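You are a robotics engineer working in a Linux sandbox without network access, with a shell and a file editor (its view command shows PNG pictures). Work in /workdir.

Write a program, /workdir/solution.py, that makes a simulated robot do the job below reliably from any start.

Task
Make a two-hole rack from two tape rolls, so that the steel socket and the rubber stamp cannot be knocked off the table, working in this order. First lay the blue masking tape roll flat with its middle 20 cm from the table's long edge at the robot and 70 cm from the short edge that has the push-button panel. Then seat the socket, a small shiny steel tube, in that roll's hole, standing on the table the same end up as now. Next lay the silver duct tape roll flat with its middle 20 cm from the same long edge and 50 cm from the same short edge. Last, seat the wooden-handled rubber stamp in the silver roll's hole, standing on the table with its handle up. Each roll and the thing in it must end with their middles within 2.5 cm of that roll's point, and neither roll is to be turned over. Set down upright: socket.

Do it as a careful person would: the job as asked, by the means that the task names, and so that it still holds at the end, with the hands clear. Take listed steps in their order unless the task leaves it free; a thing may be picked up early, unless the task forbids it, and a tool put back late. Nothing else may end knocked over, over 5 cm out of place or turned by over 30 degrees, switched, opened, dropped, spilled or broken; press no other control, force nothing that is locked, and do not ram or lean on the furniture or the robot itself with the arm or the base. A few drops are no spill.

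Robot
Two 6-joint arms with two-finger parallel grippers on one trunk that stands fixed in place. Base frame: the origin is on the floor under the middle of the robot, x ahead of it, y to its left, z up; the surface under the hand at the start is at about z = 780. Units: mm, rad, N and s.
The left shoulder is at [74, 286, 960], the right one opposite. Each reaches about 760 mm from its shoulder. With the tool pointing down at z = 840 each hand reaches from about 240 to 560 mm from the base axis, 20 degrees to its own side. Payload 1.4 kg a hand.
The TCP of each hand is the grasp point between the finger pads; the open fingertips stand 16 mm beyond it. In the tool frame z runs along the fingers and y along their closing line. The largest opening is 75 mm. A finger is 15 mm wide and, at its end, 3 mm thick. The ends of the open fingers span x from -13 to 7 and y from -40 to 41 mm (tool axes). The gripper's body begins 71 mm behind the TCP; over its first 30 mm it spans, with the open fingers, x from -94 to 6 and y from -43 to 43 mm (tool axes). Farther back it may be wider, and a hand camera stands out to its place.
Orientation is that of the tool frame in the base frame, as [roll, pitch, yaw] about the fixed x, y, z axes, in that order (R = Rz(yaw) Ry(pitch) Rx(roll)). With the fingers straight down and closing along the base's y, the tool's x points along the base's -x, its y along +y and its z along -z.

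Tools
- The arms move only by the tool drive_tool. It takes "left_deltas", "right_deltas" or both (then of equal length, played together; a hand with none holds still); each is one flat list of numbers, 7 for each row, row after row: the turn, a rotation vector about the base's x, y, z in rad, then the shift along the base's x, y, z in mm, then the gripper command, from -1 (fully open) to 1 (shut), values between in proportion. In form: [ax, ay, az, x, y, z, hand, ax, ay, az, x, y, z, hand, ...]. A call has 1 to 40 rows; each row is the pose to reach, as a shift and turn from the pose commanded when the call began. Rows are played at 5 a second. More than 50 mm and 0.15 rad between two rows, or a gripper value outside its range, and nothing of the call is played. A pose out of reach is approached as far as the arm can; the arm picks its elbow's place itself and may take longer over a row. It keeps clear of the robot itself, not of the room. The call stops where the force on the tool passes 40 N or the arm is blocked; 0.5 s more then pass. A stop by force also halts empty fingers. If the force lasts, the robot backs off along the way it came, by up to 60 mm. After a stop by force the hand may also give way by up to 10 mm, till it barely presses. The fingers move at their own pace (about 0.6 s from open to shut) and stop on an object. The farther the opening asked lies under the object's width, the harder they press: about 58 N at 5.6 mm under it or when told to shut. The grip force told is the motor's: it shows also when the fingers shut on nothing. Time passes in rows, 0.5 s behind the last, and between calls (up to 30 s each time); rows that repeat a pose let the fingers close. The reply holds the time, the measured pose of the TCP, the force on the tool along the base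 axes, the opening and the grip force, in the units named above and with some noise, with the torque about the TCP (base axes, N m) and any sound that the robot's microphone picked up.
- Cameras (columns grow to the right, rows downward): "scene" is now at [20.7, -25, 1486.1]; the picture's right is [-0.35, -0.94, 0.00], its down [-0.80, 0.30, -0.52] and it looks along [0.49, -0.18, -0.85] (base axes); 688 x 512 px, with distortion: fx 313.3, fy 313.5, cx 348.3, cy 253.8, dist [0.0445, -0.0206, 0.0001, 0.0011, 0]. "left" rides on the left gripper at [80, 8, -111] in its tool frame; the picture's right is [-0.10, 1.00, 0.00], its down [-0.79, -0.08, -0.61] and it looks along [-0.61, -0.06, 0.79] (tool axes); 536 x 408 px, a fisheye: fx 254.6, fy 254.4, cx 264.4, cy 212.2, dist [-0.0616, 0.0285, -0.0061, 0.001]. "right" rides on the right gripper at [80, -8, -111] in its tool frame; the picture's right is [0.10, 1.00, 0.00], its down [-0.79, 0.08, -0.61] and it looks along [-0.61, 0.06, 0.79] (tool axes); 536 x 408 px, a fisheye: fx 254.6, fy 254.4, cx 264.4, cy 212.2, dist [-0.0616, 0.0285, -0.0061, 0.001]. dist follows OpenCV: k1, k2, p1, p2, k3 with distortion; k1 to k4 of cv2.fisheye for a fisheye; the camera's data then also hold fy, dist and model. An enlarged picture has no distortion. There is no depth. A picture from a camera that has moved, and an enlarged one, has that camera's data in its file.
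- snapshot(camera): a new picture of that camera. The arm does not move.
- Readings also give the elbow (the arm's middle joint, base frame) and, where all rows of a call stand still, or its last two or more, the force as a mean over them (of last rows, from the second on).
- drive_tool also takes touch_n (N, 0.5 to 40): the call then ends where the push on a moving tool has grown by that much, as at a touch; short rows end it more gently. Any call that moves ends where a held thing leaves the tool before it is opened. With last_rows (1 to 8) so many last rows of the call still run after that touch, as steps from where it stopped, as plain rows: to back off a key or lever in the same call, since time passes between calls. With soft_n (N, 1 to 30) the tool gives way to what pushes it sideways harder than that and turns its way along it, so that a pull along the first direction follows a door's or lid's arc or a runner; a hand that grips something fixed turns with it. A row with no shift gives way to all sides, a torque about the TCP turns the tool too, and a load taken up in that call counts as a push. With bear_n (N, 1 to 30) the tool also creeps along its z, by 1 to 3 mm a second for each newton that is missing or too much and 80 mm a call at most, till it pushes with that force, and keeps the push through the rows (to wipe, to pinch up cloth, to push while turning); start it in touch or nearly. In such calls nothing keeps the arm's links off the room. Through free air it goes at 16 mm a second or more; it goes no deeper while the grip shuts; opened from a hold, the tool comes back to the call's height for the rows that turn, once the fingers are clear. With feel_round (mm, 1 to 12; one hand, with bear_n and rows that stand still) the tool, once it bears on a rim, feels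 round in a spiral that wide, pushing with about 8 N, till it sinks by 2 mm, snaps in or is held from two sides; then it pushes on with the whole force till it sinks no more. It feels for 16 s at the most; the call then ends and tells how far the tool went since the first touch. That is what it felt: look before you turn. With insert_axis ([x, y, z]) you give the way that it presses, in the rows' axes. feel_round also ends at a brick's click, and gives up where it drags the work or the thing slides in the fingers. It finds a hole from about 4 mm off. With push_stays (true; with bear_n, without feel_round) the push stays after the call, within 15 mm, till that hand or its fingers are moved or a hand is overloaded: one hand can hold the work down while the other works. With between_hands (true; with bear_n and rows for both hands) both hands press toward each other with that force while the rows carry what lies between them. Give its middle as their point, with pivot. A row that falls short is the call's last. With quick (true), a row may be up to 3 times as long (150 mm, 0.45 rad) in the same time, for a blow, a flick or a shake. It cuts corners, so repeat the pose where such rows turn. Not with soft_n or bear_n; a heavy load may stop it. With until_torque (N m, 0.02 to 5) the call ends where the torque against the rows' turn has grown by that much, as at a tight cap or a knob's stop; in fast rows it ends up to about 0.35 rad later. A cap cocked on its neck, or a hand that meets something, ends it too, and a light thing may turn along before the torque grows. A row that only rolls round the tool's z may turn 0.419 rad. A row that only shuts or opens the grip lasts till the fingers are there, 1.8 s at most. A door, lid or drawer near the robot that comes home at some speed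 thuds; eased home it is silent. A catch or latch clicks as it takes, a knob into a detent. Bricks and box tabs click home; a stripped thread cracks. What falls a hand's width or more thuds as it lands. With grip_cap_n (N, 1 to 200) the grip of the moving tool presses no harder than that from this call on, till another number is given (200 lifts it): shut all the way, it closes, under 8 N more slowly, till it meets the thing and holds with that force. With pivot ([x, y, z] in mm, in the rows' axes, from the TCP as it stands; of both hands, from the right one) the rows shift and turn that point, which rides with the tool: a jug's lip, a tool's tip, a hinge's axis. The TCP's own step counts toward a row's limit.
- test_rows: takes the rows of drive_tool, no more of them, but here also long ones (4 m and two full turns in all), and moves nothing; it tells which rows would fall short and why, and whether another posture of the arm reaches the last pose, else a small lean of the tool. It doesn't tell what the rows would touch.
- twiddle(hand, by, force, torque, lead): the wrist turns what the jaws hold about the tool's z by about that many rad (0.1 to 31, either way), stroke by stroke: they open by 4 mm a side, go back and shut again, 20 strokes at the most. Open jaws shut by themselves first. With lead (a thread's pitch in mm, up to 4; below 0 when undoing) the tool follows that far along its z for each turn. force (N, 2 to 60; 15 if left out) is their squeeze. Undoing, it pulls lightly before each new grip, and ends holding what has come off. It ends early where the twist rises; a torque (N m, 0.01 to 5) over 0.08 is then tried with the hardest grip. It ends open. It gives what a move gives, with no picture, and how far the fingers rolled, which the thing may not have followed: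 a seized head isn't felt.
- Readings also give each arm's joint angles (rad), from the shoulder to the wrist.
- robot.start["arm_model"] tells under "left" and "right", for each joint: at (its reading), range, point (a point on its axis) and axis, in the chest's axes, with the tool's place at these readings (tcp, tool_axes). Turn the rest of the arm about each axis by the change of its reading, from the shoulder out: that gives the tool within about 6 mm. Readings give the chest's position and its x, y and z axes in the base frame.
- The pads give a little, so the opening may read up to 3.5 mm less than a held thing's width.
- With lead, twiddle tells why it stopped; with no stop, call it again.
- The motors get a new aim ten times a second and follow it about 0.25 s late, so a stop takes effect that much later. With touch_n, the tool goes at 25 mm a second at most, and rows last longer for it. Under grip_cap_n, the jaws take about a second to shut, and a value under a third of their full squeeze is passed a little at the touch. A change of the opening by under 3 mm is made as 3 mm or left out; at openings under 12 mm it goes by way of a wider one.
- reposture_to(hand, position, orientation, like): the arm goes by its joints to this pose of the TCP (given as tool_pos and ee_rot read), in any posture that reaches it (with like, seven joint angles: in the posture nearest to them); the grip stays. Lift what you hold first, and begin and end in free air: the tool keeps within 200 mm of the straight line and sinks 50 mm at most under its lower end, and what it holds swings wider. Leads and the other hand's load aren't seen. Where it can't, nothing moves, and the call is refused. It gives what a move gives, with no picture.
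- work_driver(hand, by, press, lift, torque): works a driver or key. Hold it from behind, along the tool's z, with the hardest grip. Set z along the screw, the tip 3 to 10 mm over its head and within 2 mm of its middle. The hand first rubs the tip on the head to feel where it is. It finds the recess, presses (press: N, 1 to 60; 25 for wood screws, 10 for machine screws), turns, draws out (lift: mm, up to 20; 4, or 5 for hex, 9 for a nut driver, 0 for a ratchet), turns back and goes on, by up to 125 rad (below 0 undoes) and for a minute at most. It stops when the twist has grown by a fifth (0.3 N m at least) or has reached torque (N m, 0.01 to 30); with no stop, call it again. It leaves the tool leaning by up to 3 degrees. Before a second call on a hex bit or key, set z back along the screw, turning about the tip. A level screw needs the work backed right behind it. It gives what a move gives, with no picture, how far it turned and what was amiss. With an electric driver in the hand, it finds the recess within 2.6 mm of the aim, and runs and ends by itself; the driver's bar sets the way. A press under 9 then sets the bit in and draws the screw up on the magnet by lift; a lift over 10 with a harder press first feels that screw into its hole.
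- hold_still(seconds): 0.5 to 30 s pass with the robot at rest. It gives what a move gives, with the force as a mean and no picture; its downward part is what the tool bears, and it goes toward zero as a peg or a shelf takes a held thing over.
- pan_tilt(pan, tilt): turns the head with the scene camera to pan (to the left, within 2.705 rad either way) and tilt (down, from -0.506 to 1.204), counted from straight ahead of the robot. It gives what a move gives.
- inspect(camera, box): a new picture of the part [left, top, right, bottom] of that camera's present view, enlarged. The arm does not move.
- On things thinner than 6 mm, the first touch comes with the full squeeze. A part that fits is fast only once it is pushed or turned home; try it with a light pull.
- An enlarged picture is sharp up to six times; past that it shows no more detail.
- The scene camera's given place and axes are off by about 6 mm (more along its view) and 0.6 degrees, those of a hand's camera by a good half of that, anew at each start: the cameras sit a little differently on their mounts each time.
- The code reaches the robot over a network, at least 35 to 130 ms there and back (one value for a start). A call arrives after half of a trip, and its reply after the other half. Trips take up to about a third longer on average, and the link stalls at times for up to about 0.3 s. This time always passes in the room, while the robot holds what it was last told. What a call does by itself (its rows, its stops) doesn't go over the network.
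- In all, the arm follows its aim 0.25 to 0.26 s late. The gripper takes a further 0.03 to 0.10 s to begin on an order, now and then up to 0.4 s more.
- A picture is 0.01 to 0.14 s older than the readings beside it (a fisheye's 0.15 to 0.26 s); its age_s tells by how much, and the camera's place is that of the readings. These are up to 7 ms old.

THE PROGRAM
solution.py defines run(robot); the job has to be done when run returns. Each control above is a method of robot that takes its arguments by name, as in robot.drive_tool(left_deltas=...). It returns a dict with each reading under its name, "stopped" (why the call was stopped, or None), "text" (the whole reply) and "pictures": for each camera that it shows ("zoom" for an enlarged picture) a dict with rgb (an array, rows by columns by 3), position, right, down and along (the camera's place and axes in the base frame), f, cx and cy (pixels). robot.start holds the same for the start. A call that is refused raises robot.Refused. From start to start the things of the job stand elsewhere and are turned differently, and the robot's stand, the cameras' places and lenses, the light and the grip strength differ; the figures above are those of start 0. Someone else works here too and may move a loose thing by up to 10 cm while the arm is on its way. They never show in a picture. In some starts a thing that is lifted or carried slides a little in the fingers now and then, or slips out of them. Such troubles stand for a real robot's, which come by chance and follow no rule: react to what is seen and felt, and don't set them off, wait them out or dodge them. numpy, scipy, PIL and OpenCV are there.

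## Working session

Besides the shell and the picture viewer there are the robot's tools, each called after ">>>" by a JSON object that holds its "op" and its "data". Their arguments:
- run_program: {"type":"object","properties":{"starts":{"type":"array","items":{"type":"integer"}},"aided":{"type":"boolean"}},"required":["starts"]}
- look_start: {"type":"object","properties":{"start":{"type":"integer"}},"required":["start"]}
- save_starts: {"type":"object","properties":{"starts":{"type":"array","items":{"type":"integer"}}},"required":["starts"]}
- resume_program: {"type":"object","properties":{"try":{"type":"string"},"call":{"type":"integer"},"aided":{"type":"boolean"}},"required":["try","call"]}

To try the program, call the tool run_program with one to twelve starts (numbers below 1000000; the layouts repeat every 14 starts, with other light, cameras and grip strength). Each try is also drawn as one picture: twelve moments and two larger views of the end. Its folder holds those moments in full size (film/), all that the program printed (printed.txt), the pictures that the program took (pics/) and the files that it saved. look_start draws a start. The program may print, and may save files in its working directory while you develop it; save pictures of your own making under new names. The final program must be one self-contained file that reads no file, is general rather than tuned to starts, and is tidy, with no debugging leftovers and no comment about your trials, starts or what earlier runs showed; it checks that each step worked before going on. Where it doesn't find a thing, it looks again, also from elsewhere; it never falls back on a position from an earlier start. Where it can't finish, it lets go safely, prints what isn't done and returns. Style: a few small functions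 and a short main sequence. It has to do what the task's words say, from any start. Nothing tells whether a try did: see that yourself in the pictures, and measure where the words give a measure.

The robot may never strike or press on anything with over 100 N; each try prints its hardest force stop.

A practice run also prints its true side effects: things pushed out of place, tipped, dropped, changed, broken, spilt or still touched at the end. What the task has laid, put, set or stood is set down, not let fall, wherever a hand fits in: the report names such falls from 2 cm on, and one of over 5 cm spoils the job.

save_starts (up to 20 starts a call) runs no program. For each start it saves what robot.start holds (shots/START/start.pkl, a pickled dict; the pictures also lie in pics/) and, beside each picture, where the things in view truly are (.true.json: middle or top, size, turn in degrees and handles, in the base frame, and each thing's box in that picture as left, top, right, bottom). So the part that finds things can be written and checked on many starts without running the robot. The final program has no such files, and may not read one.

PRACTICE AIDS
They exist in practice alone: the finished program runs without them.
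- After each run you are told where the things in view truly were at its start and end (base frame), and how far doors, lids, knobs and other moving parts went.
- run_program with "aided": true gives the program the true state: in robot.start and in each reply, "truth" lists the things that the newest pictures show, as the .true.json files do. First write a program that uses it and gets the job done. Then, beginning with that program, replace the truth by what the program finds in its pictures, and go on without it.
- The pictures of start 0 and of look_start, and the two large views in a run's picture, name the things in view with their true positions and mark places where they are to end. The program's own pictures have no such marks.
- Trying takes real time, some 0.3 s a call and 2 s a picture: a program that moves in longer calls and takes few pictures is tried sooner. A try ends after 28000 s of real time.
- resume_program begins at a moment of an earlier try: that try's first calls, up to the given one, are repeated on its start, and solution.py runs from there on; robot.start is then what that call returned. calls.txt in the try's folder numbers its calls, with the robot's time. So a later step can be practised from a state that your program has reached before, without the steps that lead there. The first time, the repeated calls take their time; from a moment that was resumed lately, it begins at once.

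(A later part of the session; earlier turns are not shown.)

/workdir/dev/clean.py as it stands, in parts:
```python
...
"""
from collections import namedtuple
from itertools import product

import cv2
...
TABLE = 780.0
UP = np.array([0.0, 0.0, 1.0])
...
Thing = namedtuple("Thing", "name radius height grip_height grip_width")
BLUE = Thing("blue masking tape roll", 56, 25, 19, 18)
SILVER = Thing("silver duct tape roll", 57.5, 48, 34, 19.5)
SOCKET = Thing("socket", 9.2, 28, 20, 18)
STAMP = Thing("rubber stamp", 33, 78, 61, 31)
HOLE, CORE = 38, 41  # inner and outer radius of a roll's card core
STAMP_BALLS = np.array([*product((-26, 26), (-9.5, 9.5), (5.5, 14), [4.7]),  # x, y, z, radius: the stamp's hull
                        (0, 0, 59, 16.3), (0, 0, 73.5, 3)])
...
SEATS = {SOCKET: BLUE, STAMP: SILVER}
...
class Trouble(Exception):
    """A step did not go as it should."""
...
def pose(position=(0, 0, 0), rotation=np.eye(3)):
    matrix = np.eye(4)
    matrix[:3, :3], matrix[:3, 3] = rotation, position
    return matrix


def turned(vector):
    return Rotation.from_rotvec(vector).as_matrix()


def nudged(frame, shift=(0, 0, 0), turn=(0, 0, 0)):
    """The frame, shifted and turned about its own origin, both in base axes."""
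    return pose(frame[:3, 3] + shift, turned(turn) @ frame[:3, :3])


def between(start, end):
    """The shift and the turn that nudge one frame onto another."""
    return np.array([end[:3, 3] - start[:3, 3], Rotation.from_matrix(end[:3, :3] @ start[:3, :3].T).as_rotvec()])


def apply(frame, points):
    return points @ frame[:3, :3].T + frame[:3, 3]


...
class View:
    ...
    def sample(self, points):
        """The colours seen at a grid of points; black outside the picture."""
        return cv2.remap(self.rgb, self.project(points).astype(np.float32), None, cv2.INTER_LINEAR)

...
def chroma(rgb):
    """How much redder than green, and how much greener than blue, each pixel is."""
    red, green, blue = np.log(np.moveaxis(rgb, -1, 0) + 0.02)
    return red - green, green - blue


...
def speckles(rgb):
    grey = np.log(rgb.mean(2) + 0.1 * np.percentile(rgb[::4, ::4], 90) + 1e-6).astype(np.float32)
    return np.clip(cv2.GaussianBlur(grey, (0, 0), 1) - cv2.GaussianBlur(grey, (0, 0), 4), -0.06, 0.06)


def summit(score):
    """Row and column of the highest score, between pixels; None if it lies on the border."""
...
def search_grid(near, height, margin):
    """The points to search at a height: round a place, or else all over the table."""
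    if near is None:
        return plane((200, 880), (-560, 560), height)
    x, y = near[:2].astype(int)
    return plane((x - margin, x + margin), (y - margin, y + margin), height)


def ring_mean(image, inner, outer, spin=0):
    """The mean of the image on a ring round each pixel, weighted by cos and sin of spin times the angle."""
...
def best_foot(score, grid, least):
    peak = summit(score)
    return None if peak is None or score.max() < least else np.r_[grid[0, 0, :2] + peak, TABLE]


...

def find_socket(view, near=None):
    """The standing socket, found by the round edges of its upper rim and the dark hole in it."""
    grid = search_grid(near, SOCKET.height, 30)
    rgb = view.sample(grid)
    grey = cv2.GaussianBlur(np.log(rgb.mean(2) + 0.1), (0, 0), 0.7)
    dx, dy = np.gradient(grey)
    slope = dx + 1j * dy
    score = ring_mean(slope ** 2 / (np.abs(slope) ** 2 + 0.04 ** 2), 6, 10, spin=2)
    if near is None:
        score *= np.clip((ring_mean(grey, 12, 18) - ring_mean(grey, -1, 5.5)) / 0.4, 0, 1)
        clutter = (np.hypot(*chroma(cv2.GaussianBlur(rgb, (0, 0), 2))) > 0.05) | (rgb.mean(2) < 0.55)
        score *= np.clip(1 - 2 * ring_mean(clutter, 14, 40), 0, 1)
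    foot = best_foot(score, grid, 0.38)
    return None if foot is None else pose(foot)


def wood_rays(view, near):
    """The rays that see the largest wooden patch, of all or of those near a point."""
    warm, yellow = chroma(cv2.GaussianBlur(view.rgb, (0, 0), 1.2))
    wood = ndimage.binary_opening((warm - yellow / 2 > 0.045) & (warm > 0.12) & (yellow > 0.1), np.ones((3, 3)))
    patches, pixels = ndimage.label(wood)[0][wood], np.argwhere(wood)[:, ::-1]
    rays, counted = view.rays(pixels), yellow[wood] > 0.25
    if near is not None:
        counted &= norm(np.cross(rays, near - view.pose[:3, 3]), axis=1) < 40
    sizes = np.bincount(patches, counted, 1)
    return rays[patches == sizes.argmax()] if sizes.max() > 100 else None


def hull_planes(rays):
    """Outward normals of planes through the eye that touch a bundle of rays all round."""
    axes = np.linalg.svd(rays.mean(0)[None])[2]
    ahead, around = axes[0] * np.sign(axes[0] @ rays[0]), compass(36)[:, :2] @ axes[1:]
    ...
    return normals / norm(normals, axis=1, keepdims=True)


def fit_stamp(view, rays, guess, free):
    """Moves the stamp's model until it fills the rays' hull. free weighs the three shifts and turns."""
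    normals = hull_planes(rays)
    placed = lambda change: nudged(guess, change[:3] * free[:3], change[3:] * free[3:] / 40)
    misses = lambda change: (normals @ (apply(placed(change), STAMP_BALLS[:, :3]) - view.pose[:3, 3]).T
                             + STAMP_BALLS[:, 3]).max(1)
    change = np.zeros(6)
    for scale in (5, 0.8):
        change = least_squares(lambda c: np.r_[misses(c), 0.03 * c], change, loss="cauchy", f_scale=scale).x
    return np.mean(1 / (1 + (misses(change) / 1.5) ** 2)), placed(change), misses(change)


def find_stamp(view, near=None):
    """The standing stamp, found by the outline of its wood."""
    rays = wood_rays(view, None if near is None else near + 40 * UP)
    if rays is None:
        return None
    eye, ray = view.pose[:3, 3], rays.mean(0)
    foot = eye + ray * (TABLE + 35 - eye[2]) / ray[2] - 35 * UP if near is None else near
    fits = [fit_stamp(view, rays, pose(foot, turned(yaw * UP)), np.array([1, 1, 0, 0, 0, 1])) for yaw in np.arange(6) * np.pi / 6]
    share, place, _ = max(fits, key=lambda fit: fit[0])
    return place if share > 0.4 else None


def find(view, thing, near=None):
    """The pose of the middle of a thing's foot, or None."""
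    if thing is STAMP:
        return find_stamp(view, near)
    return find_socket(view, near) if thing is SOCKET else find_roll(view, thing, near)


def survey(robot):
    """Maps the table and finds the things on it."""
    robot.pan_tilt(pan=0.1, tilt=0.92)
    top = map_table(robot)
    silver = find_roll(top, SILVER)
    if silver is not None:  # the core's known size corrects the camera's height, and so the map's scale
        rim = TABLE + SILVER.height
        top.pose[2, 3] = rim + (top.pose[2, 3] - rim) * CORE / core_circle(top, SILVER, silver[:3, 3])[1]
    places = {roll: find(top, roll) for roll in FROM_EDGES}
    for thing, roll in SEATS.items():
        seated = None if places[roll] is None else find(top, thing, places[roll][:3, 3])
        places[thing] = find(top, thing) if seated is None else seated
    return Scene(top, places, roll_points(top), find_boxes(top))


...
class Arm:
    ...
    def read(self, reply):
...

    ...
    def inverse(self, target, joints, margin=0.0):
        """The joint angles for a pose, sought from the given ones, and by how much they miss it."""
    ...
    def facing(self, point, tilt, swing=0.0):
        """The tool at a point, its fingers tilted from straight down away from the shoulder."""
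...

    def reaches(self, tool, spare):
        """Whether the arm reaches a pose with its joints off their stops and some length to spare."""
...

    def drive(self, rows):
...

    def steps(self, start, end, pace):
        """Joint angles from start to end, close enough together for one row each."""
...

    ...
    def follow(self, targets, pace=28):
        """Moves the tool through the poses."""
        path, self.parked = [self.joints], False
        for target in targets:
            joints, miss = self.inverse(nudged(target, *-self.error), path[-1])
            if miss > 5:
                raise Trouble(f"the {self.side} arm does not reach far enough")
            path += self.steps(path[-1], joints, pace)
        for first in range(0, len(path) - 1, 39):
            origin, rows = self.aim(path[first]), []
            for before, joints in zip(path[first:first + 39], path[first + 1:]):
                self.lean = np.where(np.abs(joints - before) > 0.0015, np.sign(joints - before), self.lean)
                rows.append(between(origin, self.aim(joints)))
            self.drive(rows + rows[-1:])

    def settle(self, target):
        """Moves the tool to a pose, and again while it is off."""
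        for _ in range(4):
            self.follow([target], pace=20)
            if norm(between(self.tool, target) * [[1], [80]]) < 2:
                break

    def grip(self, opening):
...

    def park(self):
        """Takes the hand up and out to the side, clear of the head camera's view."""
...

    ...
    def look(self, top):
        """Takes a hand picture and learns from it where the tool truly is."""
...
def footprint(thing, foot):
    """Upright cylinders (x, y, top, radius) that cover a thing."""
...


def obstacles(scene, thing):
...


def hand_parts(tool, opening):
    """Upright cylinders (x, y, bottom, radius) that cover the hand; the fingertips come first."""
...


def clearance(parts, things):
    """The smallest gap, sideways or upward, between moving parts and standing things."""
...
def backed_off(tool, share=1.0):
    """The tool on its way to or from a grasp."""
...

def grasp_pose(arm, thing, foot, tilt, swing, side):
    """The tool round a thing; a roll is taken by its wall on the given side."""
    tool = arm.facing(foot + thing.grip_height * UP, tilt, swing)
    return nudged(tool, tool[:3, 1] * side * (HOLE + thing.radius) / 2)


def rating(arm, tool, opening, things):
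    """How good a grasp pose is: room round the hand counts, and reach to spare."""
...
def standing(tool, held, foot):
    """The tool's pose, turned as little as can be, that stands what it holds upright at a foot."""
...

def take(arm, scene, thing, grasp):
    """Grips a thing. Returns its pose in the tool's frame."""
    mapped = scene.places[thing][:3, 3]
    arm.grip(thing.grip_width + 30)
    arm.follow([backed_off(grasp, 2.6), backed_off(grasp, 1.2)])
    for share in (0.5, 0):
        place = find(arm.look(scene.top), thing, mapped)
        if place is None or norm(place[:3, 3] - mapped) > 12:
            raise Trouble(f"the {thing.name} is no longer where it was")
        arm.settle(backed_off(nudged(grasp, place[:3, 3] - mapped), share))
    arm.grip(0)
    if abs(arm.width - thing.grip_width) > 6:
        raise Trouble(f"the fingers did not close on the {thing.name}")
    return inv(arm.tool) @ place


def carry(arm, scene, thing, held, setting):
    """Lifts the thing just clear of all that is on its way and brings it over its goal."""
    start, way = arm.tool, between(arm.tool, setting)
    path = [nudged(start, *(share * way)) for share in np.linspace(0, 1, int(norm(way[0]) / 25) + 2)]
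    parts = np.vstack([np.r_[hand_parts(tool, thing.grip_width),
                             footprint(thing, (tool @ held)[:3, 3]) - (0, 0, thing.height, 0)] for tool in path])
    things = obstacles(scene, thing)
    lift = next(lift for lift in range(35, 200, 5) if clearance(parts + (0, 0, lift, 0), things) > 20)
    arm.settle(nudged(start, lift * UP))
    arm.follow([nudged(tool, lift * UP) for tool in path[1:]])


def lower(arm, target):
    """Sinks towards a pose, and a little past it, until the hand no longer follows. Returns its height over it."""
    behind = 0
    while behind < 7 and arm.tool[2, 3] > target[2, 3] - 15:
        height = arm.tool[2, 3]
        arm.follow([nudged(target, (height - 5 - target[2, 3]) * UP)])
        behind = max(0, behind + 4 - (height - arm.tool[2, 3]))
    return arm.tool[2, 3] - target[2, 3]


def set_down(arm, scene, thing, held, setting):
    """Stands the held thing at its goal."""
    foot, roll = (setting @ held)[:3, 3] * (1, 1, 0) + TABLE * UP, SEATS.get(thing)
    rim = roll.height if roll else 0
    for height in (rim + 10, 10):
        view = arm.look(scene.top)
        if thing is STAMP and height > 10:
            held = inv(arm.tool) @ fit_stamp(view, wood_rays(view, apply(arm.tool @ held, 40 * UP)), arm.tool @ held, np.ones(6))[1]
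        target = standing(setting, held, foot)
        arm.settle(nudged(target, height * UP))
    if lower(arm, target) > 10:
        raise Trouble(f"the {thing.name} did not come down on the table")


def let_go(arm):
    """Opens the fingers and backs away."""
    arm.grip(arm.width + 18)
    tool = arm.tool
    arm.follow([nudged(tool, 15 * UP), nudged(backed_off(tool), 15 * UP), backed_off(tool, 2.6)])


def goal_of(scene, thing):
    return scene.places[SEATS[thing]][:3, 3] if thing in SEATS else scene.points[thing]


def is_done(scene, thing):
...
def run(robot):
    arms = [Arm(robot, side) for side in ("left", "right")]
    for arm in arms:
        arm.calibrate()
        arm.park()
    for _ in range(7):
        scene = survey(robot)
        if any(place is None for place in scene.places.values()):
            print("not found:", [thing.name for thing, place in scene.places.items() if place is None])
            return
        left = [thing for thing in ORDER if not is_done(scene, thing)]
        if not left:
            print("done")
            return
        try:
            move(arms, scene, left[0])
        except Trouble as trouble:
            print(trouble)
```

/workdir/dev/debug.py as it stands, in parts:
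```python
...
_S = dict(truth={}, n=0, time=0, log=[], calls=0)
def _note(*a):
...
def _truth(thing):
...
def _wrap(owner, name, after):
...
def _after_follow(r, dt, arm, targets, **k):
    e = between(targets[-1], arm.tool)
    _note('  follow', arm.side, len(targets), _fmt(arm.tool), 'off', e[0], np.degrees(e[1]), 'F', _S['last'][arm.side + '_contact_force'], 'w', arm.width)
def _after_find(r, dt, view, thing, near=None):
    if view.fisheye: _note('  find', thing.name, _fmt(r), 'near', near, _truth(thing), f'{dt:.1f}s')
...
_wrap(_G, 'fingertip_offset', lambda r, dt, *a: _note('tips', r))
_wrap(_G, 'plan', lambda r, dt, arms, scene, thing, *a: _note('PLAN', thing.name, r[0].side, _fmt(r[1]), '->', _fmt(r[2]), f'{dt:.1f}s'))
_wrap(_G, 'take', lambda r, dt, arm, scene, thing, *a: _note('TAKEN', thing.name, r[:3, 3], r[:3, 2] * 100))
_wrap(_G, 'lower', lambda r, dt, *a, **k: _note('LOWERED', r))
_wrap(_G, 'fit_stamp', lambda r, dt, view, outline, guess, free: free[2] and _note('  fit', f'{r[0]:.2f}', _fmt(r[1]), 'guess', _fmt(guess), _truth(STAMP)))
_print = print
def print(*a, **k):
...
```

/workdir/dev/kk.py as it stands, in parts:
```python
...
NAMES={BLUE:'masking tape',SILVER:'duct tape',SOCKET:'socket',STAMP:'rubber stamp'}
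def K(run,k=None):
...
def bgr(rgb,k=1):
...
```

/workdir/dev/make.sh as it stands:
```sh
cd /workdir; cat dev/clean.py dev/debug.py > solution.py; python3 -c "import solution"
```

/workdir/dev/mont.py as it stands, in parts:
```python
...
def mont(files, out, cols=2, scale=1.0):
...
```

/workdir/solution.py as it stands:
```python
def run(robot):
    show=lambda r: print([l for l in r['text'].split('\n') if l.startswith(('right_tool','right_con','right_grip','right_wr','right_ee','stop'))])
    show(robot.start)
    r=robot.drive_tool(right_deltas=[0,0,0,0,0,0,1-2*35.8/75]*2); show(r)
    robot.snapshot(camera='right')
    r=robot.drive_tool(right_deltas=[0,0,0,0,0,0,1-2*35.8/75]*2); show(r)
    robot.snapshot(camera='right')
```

View /workdir/dev/m1.png

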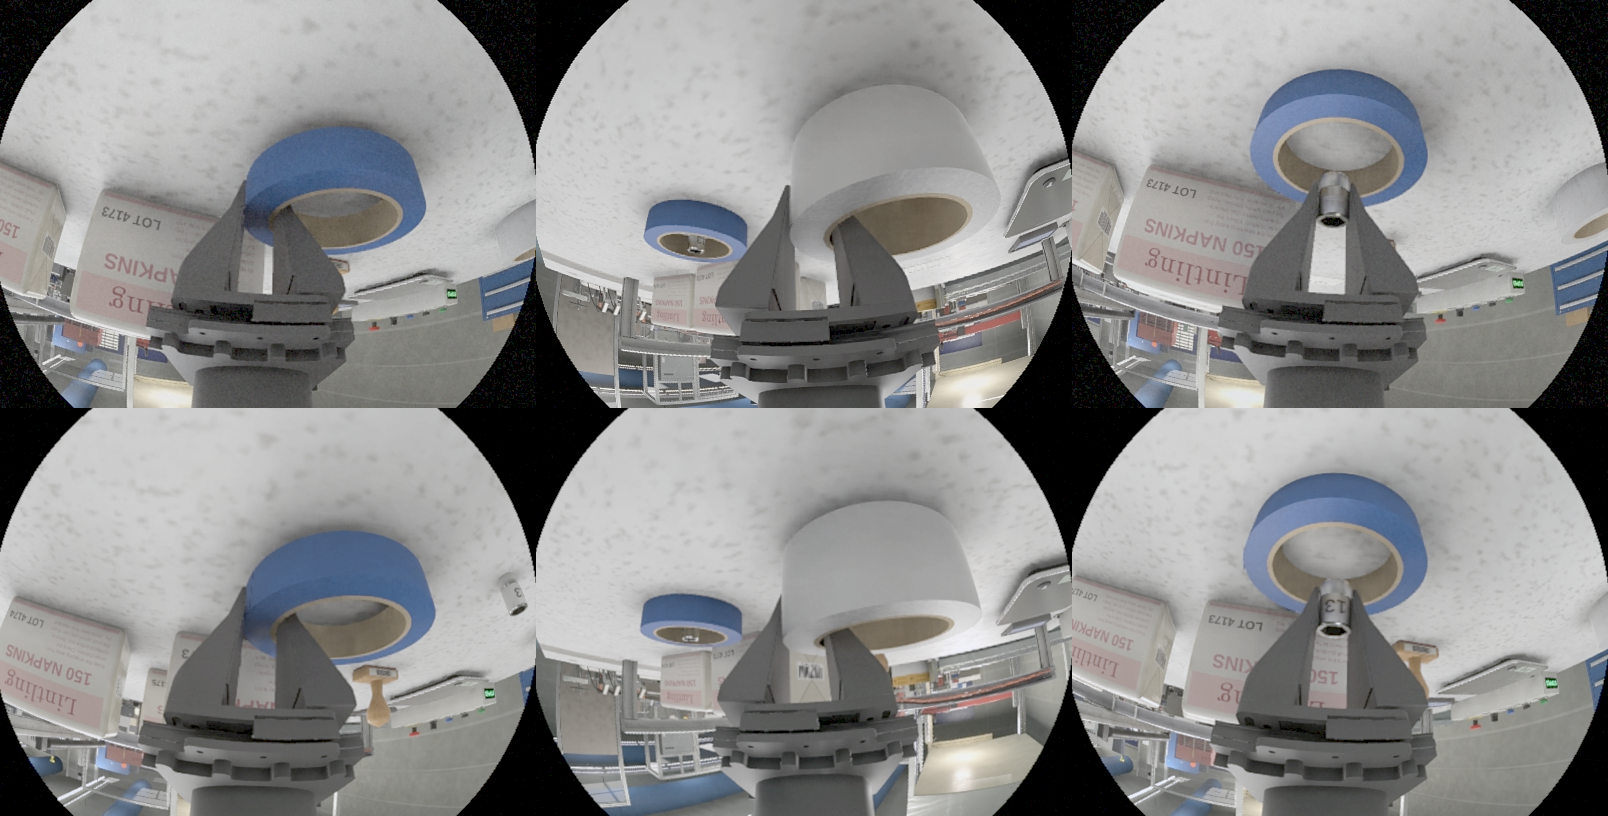

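```bash
cd /workdir && cp dev/clean.py dev/clean_v1.py && python3 - <<'E'
import re
s=open('dev/clean.py').read()
def rep(a,b,n=1):
    global s
    assert s.count(a)>=1,a
    s=s.replace(a,b) if n==0 else s.replace(a,b,n)
def repdef(name,new):
    global s
    m=re.search(r'^def '+name+r'\(.*?(?=^\S|\Z)',s,re.S|re.M) if False else re.search(r'^def '+name+r'\(.*?\n(?=\n\n\S|\Z)',s,re.S|re.M)
    s=s[:m.start()]+new.strip('\n')+'\n'+s[m.end():]
rep('from collections import namedtuple\n','from collections import namedtuple\nfrom contextlib import suppress\n')
rep('56, 25, 19, 18)','56, 25, 21, 18)')
rep('9.2, 28, 20, 18)','9.2, 28, 22, 18)')
repdef('find_socket','''
def find_socket(view, near=None):
    """The standing socket, found by the round edges of its upper rim and the dark hole in it."""
    grid = search_grid(near, SOCKET.height, 30)
    rgb = view.sample(grid)
    grey = cv2.GaussianBlur(np.log(rgb.mean(2) + 0.1), (0, 0), 0.7)
    dx, dy = np.gradient(grey)
    slope = dx + 1j * dy
    score = ring_mean(slope ** 2 / (np.abs(slope) ** 2 + 0.03 ** 2), 6, 10, spin=2)
    if near is None:  # only bare table, which is pale and speckled, may lie round it
        score *= np.clip((ring_mean(grey, 12, 18) - ring_mean(grey, -1, 5.5)) / 0.25, 0, 1)
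        clutter = (np.hypot(*chroma(cv2.GaussianBlur(rgb, (0, 0), 2))) > 0.05) | (rgb.mean(2) < 0.55)
        grain = ndimage.uniform_filter(np.abs(speckles(rgb)), 9)
        score *= np.clip(1 - 2 * ring_mean(clutter | (grain < 0.45 * np.median(grain[~clutter])), 14, 40), 0, 1)
    foot = best_foot(score, grid, 0.3 if near is None else 0.42)
    return None if foot is None else pose(foot)
''')
repdef('fit_stamp','''
def fit_stamp(view, normals, guess, free):
    """Moves the stamp's model until it touches the planes. free weighs the knob's three shifts and turns."""
    knob = pose(STAMP.grip_height * UP)
    placed = lambda change: nudged(guess @ knob, change[:3] * free[:3], change[3:] * free[3:] / 40) @ inv(knob)
    misses = lambda change: (normals @ (apply(placed(change), STAMP_BALLS[:, :3]) - view.pose[:3, 3]).T
                             + STAMP_BALLS[:, 3]).max(1)
    change = np.zeros(6)
    for scale in (5, 0.6):
        change = least_squares(lambda c: np.r_[scale * np.arcsinh(misses(c) / scale), 0.03 * c], change).x
    return np.mean(1 / (1 + (misses(change) / 1.5) ** 2)), placed(change)
''')
repdef('find_stamp','''
def find_stamp(view, near=None):
    """The standing stamp, found by the outline of its wood."""
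    rays = wood_rays(view, None if near is None else near + 40 * UP)
    if rays is None:
        return None
    eye, ray = view.pose[:3, 3], rays.mean(0)
    foot = eye + ray * (TABLE + 35 - eye[2]) / ray[2] - 35 * UP if near is None else near
    share, place = max((fit_stamp(view, hull_planes(rays), pose(foot, turned(yaw * UP)), np.array([1, 1, 0, 0, 0, 1]))
                        for yaw in np.arange(6) * np.pi / 6), key=lambda fit: fit[0])
    return place if share > 0.4 else None


def find_held_stamp(view, guess):
    """The stamp in the fingers, found by the outline of its base; the knob's top lies in their shade."""
    rays = wood_rays(view, apply(guess, 40 * UP))
    if rays is None:
        return guess
    normals = hull_planes(rays)
    share, place = fit_stamp(view, normals[normals @ guess[:3, 2] < 0.3], guess, np.array([0.05, 0.05, 0.15, 1, 1, 1]))
    return place if share > 0.6 else guess


def find_seated_stamp(view, roll_foot):
    """The stamp that stands in a roll, found by its knob, which alone shows whole over the rim."""
    grid = search_grid(roll_foot, STAMP.grip_height, 45)
    wood = is_wood(view.sample(grid))
    foot = best_foot(ring_mean(wood, -1, 14) - ring_mean(wood, 17, 21), grid, 0.45)
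    return pose(foot) if foot is not None and norm(foot - roll_foot) < 14 else None
''')
repdef('wood_rays','''
def is_wood(rgb):
    warm, yellow = chroma(cv2.GaussianBlur(rgb, (0, 0), 1.2))
    return ndimage.binary_opening((warm - yellow / 2 > 0.045) & (warm > 0.12) & (yellow > 0.1), np.ones((3, 3)))


def wood_rays(view, near):
    """The rays that see the largest wooden patch, of all or of those near a point."""
    wood = is_wood(view.rgb)
    patches, pixels = ndimage.label(wood)[0][wood], np.argwhere(wood)[:, ::-1]
    rays, counted = view.rays(pixels), chroma(view.rgb)[1][wood] > 0.25
    if near is not None:
        counted &= norm(np.cross(rays, near - view.pose[:3, 3]), axis=1) < 40
    sizes = np.bincount(patches, counted, 1)
    return rays[patches == sizes.argmax()] if sizes.max() > 100 else None
''')
rep('''        seated = None if places[roll] is None else find(top, thing, places[roll][:3, 3])
''','''        finder = find_socket if thing is SOCKET else find_seated_stamp
        seated = None if places[roll] is None else finder(top, places[roll][:3, 3])
''')
rep('''            joints, miss = self.inverse(nudged(target, *-self.error), path[-1])
            if miss > 5:
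                raise Trouble(f"the {self.side} arm does not reach far enough")
            path += self.steps(path[-1], joints, pace)
''','''            path += self.steps(path[-1], self.inverse(nudged(target, *-self.error), path[-1])[0], pace)
''')
rep('"""Moves the tool through the poses."""','"""Moves the tool through the poses, or as near to them as it reaches."""')
rep('''            if norm(between(self.tool, target) * [[1], [80]]) < 2:
                break
''','''            miss = norm(between(self.tool, target) * [[1], [80]])
            if miss < 2.5:
                break
        if miss > 12:
            raise Trouble(f"the {self.side} hand does not get to its place")
''')
repdef('grasp_pose','''
def grasp_pose(arm, thing, foot, tilt, swing, side):
    """The tool round a thing. A roll is taken by its wall on the given side, with the fingers' ends at its middle."""
    tool = arm.facing(foot + thing.grip_height * UP, tilt, swing)
    across = tool[:3, 1]
    return nudged(tool, across * side * (HOLE + thing.radius) / 2 - abs(side) * 12 * np.tan(tilt) * np.cross(across, UP))
''')
repdef('carry','''
def carry(arm, scene, thing, held, setting):
    """Lifts the thing just clear of all that is on its way and brings it over its goal."""
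    start, way = arm.tool, between(arm.tool, setting)
    path = [nudged(start, *(share * way)) for share in np.linspace(0, 1, int(norm(way[0]) / 25) + 2)]
    parts = [np.r_[hand_parts(tool, thing.grip_width), footprint(thing, (tool @ held)[:3, 3]) - (0, 0, thing.height, 0)]
             for tool in path]
    things = obstacles(scene, thing)
    room = lambda parts, lift: clearance(np.vstack(parts) + (0, 0, lift, 0), things)
    wanted = min(18, room(parts[:1], 70) - 3, room(parts[-1:], 70) - 3)
    lift = next((lift for lift in range(30, 150, 5) if room(parts, lift) >= wanted), 150)
    arm.settle(nudged(start, lift * UP))
    arm.follow([nudged(tool, lift * UP) for tool in path[1:]])
    check_hold(arm, thing)
''')
rep('''    if abs(arm.width - thing.grip_width) > 6:
        raise Trouble(f"the fingers did not close on the {thing.name}")
''','''    check_hold(arm, thing)
''')
rep('''def take(arm''','''def check_hold(arm, thing):
    if not 0.5 * thing.grip_width < arm.width < thing.grip_width + 8:
        raise Trouble(f"the fingers do not hold the {thing.name}")


def take(arm''')
repdef('lower','''
def lower(arm, target):
    """Sinks towards a pose, and a little past it, until the hand no longer follows. Returns its height over it."""
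    behind = 0
    while behind < 7 and arm.tool[2, 3] > target[2, 3] - 12:
        height = arm.tool[2, 3]
        arm.follow([nudged(target, (height - 5 - target[2, 3]) * UP)])
        behind = max(0, behind + 4 - (height - arm.tool[2, 3]))
    height = arm.tool[2, 3] - target[2, 3]
    arm.drive([(behind * UP, np.zeros(3))])
    return height
''')
repdef('set_down','''
def set_down(arm, scene, thing, held, setting):
    """Stands the held thing at its goal. Where it meets a roll's rim, it is lifted and aimed anew."""
    foot = (setting @ held)[:3, 3] * (1, 1, 0) + TABLE * UP
    rim = SEATS[thing].height if thing in SEATS else 0
    for _ in range(4):
        for _ in range(2 if thing is STAMP else 1):
            view = arm.look(scene.top)
            if thing is STAMP:
                held = inv(arm.tool) @ find_held_stamp(view, arm.tool @ held)
            target = standing(setting, held, foot)
            arm.settle(nudged(target, (rim + 12) * UP))
        height = lower(arm, target)
        check_hold(arm, thing)
        if height < 17:
            return
        arm.settle(nudged(target, (height + 15) * UP))
    raise Trouble(f"the {thing.name} does not come down on the table")
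''')
repdef('let_go','''
def let_go(arm):
    """Opens the fingers, backs away and parks the arm."""
    with suppress(Trouble):
        arm.grip(max(arm.width, 20) + 16)
    tool = arm.tool
    for target in (nudged(tool, 15 * UP), nudged(backed_off(tool), 15 * UP), backed_off(tool, 2.6)):
        with suppress(Trouble):
            arm.follow([target])
    arm.park()
''')
rep('''        let_go(arm)
        arm.park()
''','''        let_go(arm)
''')
rep('for _ in range(7):','for _ in range(9):')
open('dev/clean.py','w').write(s)
d=open('dev/debug.py').read()
d=d.replace('''_wrap(_G, 'fit_stamp', lambda r, dt, view, outline, guess, free: free[2] and''','''_wrap(_G, 'fit_stamp', lambda r, dt, view, outline, guess, free: free[2] and''')
d=d.replace("""'w', arm.width)
def _after_find""","""'w', arm.width, _truth(_S['thing']) if arm.command > 0.9 else '')
def _after_find""")
d=d.replace("_wrap(_G, 'plan', lambda r, dt, arms, scene, thing, *a: _note(","_wrap(_G, 'plan', lambda r, dt, arms, scene, thing, *a: _S.update(thing=thing) or _note(")
open('dev/debug.py','w').write(d)
E
sh dev/make.sh; cat > dev/t19.py <<'E'
from kk import *
for f in sorted(glob.glob('runs/00[78]*/k*survey.pkl')):
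    d=K(f); top=d['view']; T=d['truth']; out=[]
    p={r:find(top,r) for r in (BLUE,SILVER)}
    for thing,fn,r in ((SOCKET,find_socket,BLUE),(STAMP,find_seated_stamp,SILVER)):
        a=None if p[r] is None else fn(top,p[r][:3,3]); b=find(top,thing); t=np.array(T[NAMES[thing]]['centre'][:2])
        out+= [None if q is None else q[:2,3]-t for q in (a,b)]
    print(f[5:19],*out)
E
python3 dev/t19.py
```

```text
007_start0/k01 None [ 1.8 14.1] None [ 0.2 13.9]
007_start0/k06 None [ 1.8 14.1] None [ 0.2 13.9]
007_start0/k11 [ 0.5 13.8] None None [-0.  13.9]
007_start0/k13 [ 0.7 13.7] None None [ 0.1 13.9]
007_start0/k15 [ 0.7 13.7] None None [ 0.2 13.9]
007_start0/k17 [ 0.6 13.7] None None [ 0.  13.9]
007_start0/k19 [ 0.7 13.7] None None [ 0.2 13.9]
007_start0/k21 [ 0.7 13.7] None None [ 0.3 14. ]
008_start1/k01 None [ 3.7 -8.7] None [  4.1 -10.9]
008_start2/k01 None [-0.6 -1. ] None [-2.9 -2.5]
008_start2/k06 None [-0.4 -0.8] None [-2.8 -2.5]
008_start2/k11 [-3.1 -1.6] [401.  178.2] None [-2.9 -2.5]
008_start2/k16 [-1.6 -2. ] None None [-0.9 -2.6]
008_start2/k21 [-1.6 -2. ] None None [ 8.3 -0.9]
008_start2/k23 [-1.7 -2. ] None None [ 7.5 -0.3]
008_start3/k01 None [ 3.6 -0.9] None [ 5.9 -2.7]
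008_start3/k06 None [ 3.6 -0.9] None [ 6.1 -2.7]
008_start3/k11 None [162.2 543.5] None [ 6.  -2.6]
008_start5/k01 None [ 1.1 -0. ] None [ 0.  -0.8]
008_start5/k06 None [ 1. -0.] None [ 0.9 -0.9]
008_start5/k11 [ 0.2 -0.5] None None [ 0.1 -0.9]
008_start5/k16 [ 1.4 -0.9] None None [ 1.4 -0.9]
008_start5/k21 [ 1.4 -0.9] None None [ 1.4 -0.9]
008_start5/k26 [ 1.4 -0.9] None None [ 1.5 -0.9]
008_start5/k31 [ 1.5 -0.9] None None [ 1.7 -0.9]
```

```bash
cd /workdir && cat > dev/t20.py <<'E'
from kk import *
ims=[]
for run,k in (('008_start2',21),('008_start2',16),('008_start5',31)):
    d=K(run,k); top=d['view']; T=d['truth']['rubber stamp']; print(T)
    g=search_grid(np.r_[T['centre'][:2],780],61,70); rgb=top.sample(g); w=is_wood(rgb)
    sc=ring_mean(w, -1, 14) - ring_mean(w, 17, 21); print(sc.max(), summit(sc)-70)
    im=bgr(rgb,4); cs,_=cv2.findContours(cv2.resize(w.astype(np.uint8),None,fx=4,fy=4,interpolation=0),cv2.RETR_LIST,cv2.CHAIN_APPROX_NONE); cv2.drawContours(im,cs,-1,(0,255,0),1)
    cv2.circle(im,(282,282),61,(0,0,255),1)
    ims.append(im)
mont(ims,'dev/m1.png',3,1)
E
python3 dev/t20.py
```

```text
{'name': 'rubber stamp', 'centre': [472.0, 70.0, 819.0], 'size': [62.0, 32.0, 78.0], 'yaw': -76.0, 'tilt': 0, 'foot_top_z': [780.0, 858.0], 'handles': [[472.0, 70.0, 841.0]]}
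0.57050824 [-31.2  11.9]
{'name': 'rubber stamp', 'centre': [612.0, -8.0, 819.0], 'size': [62.0, 32.0, 78.0], 'yaw': -90.0, 'tilt': 0, 'foot_top_z': [780.0, 858.0], 'handles': [[612.0, -8.0, 841.0]]}
0.74185413 [ 3.9 -3.4]
{'name': 'rubber stamp', 'centre': [697.0, -33.0, 819.0], 'size': [62.0, 32.0, 78.0], 'yaw': -90.0, 'tilt': 0, 'foot_top_z': [780.0, 858.0], 'handles': [[697.0, -33.0, 841.0]]}
0.7173841 [ 7.8 -1.4]
```

View /workdir/dev/m1.png

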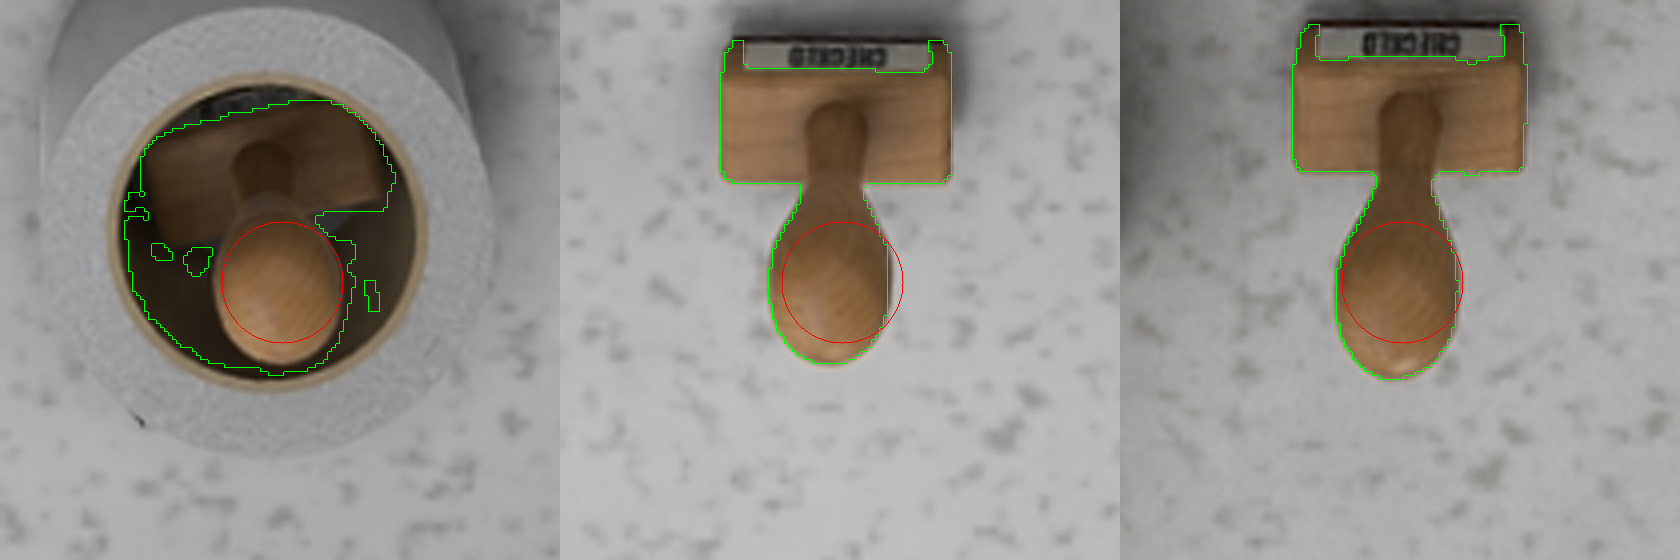

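```bash
cd /workdir && python3 - <<'E'
s=open('dev/clean.py').read()
a=s.index('def find_seated_stamp'); b=s.index('def find(view')
s=s[:a]+'''def find_seated_stamp(view, roll_foot):
    """The stamp that stands in a roll, found by its knob, which alone rises into the light."""
    grid = search_grid(roll_foot, STAMP.height - 12, 45)
    rgb = view.sample(grid)
    lit = is_wood(rgb) & (rgb[..., 0] > 0.42)
    foot = best_foot(ring_mean(lit, -1, 14) - ring_mean(lit, 17, 21), grid, 0.45)
    return pose(foot) if foot is not None and norm(foot - roll_foot) < 14 else None


'''+s[b:]
open('dev/clean.py','w').write(s)
E
sh dev/make.sh; python3 dev/t19.py | grep start2
```

```text
008_start2/k01 None [-0.6 -1. ] None [-2.9 -2.5]
008_start2/k06 None [-0.4 -0.8] None [-2.8 -2.5]
008_start2/k11 [-3.1 -1.6] [401.  178.2] None [-2.9 -2.5]
008_start2/k16 [-1.6 -2. ] None None [-0.9 -2.6]
008_start2/k21 [-1.6 -2. ] None [-0.2 -1.4] [ 8.3 -0.9]
008_start2/k23 [-1.7 -2. ] None [ 0.1 -1.4] [ 7.5 -0.3]
```

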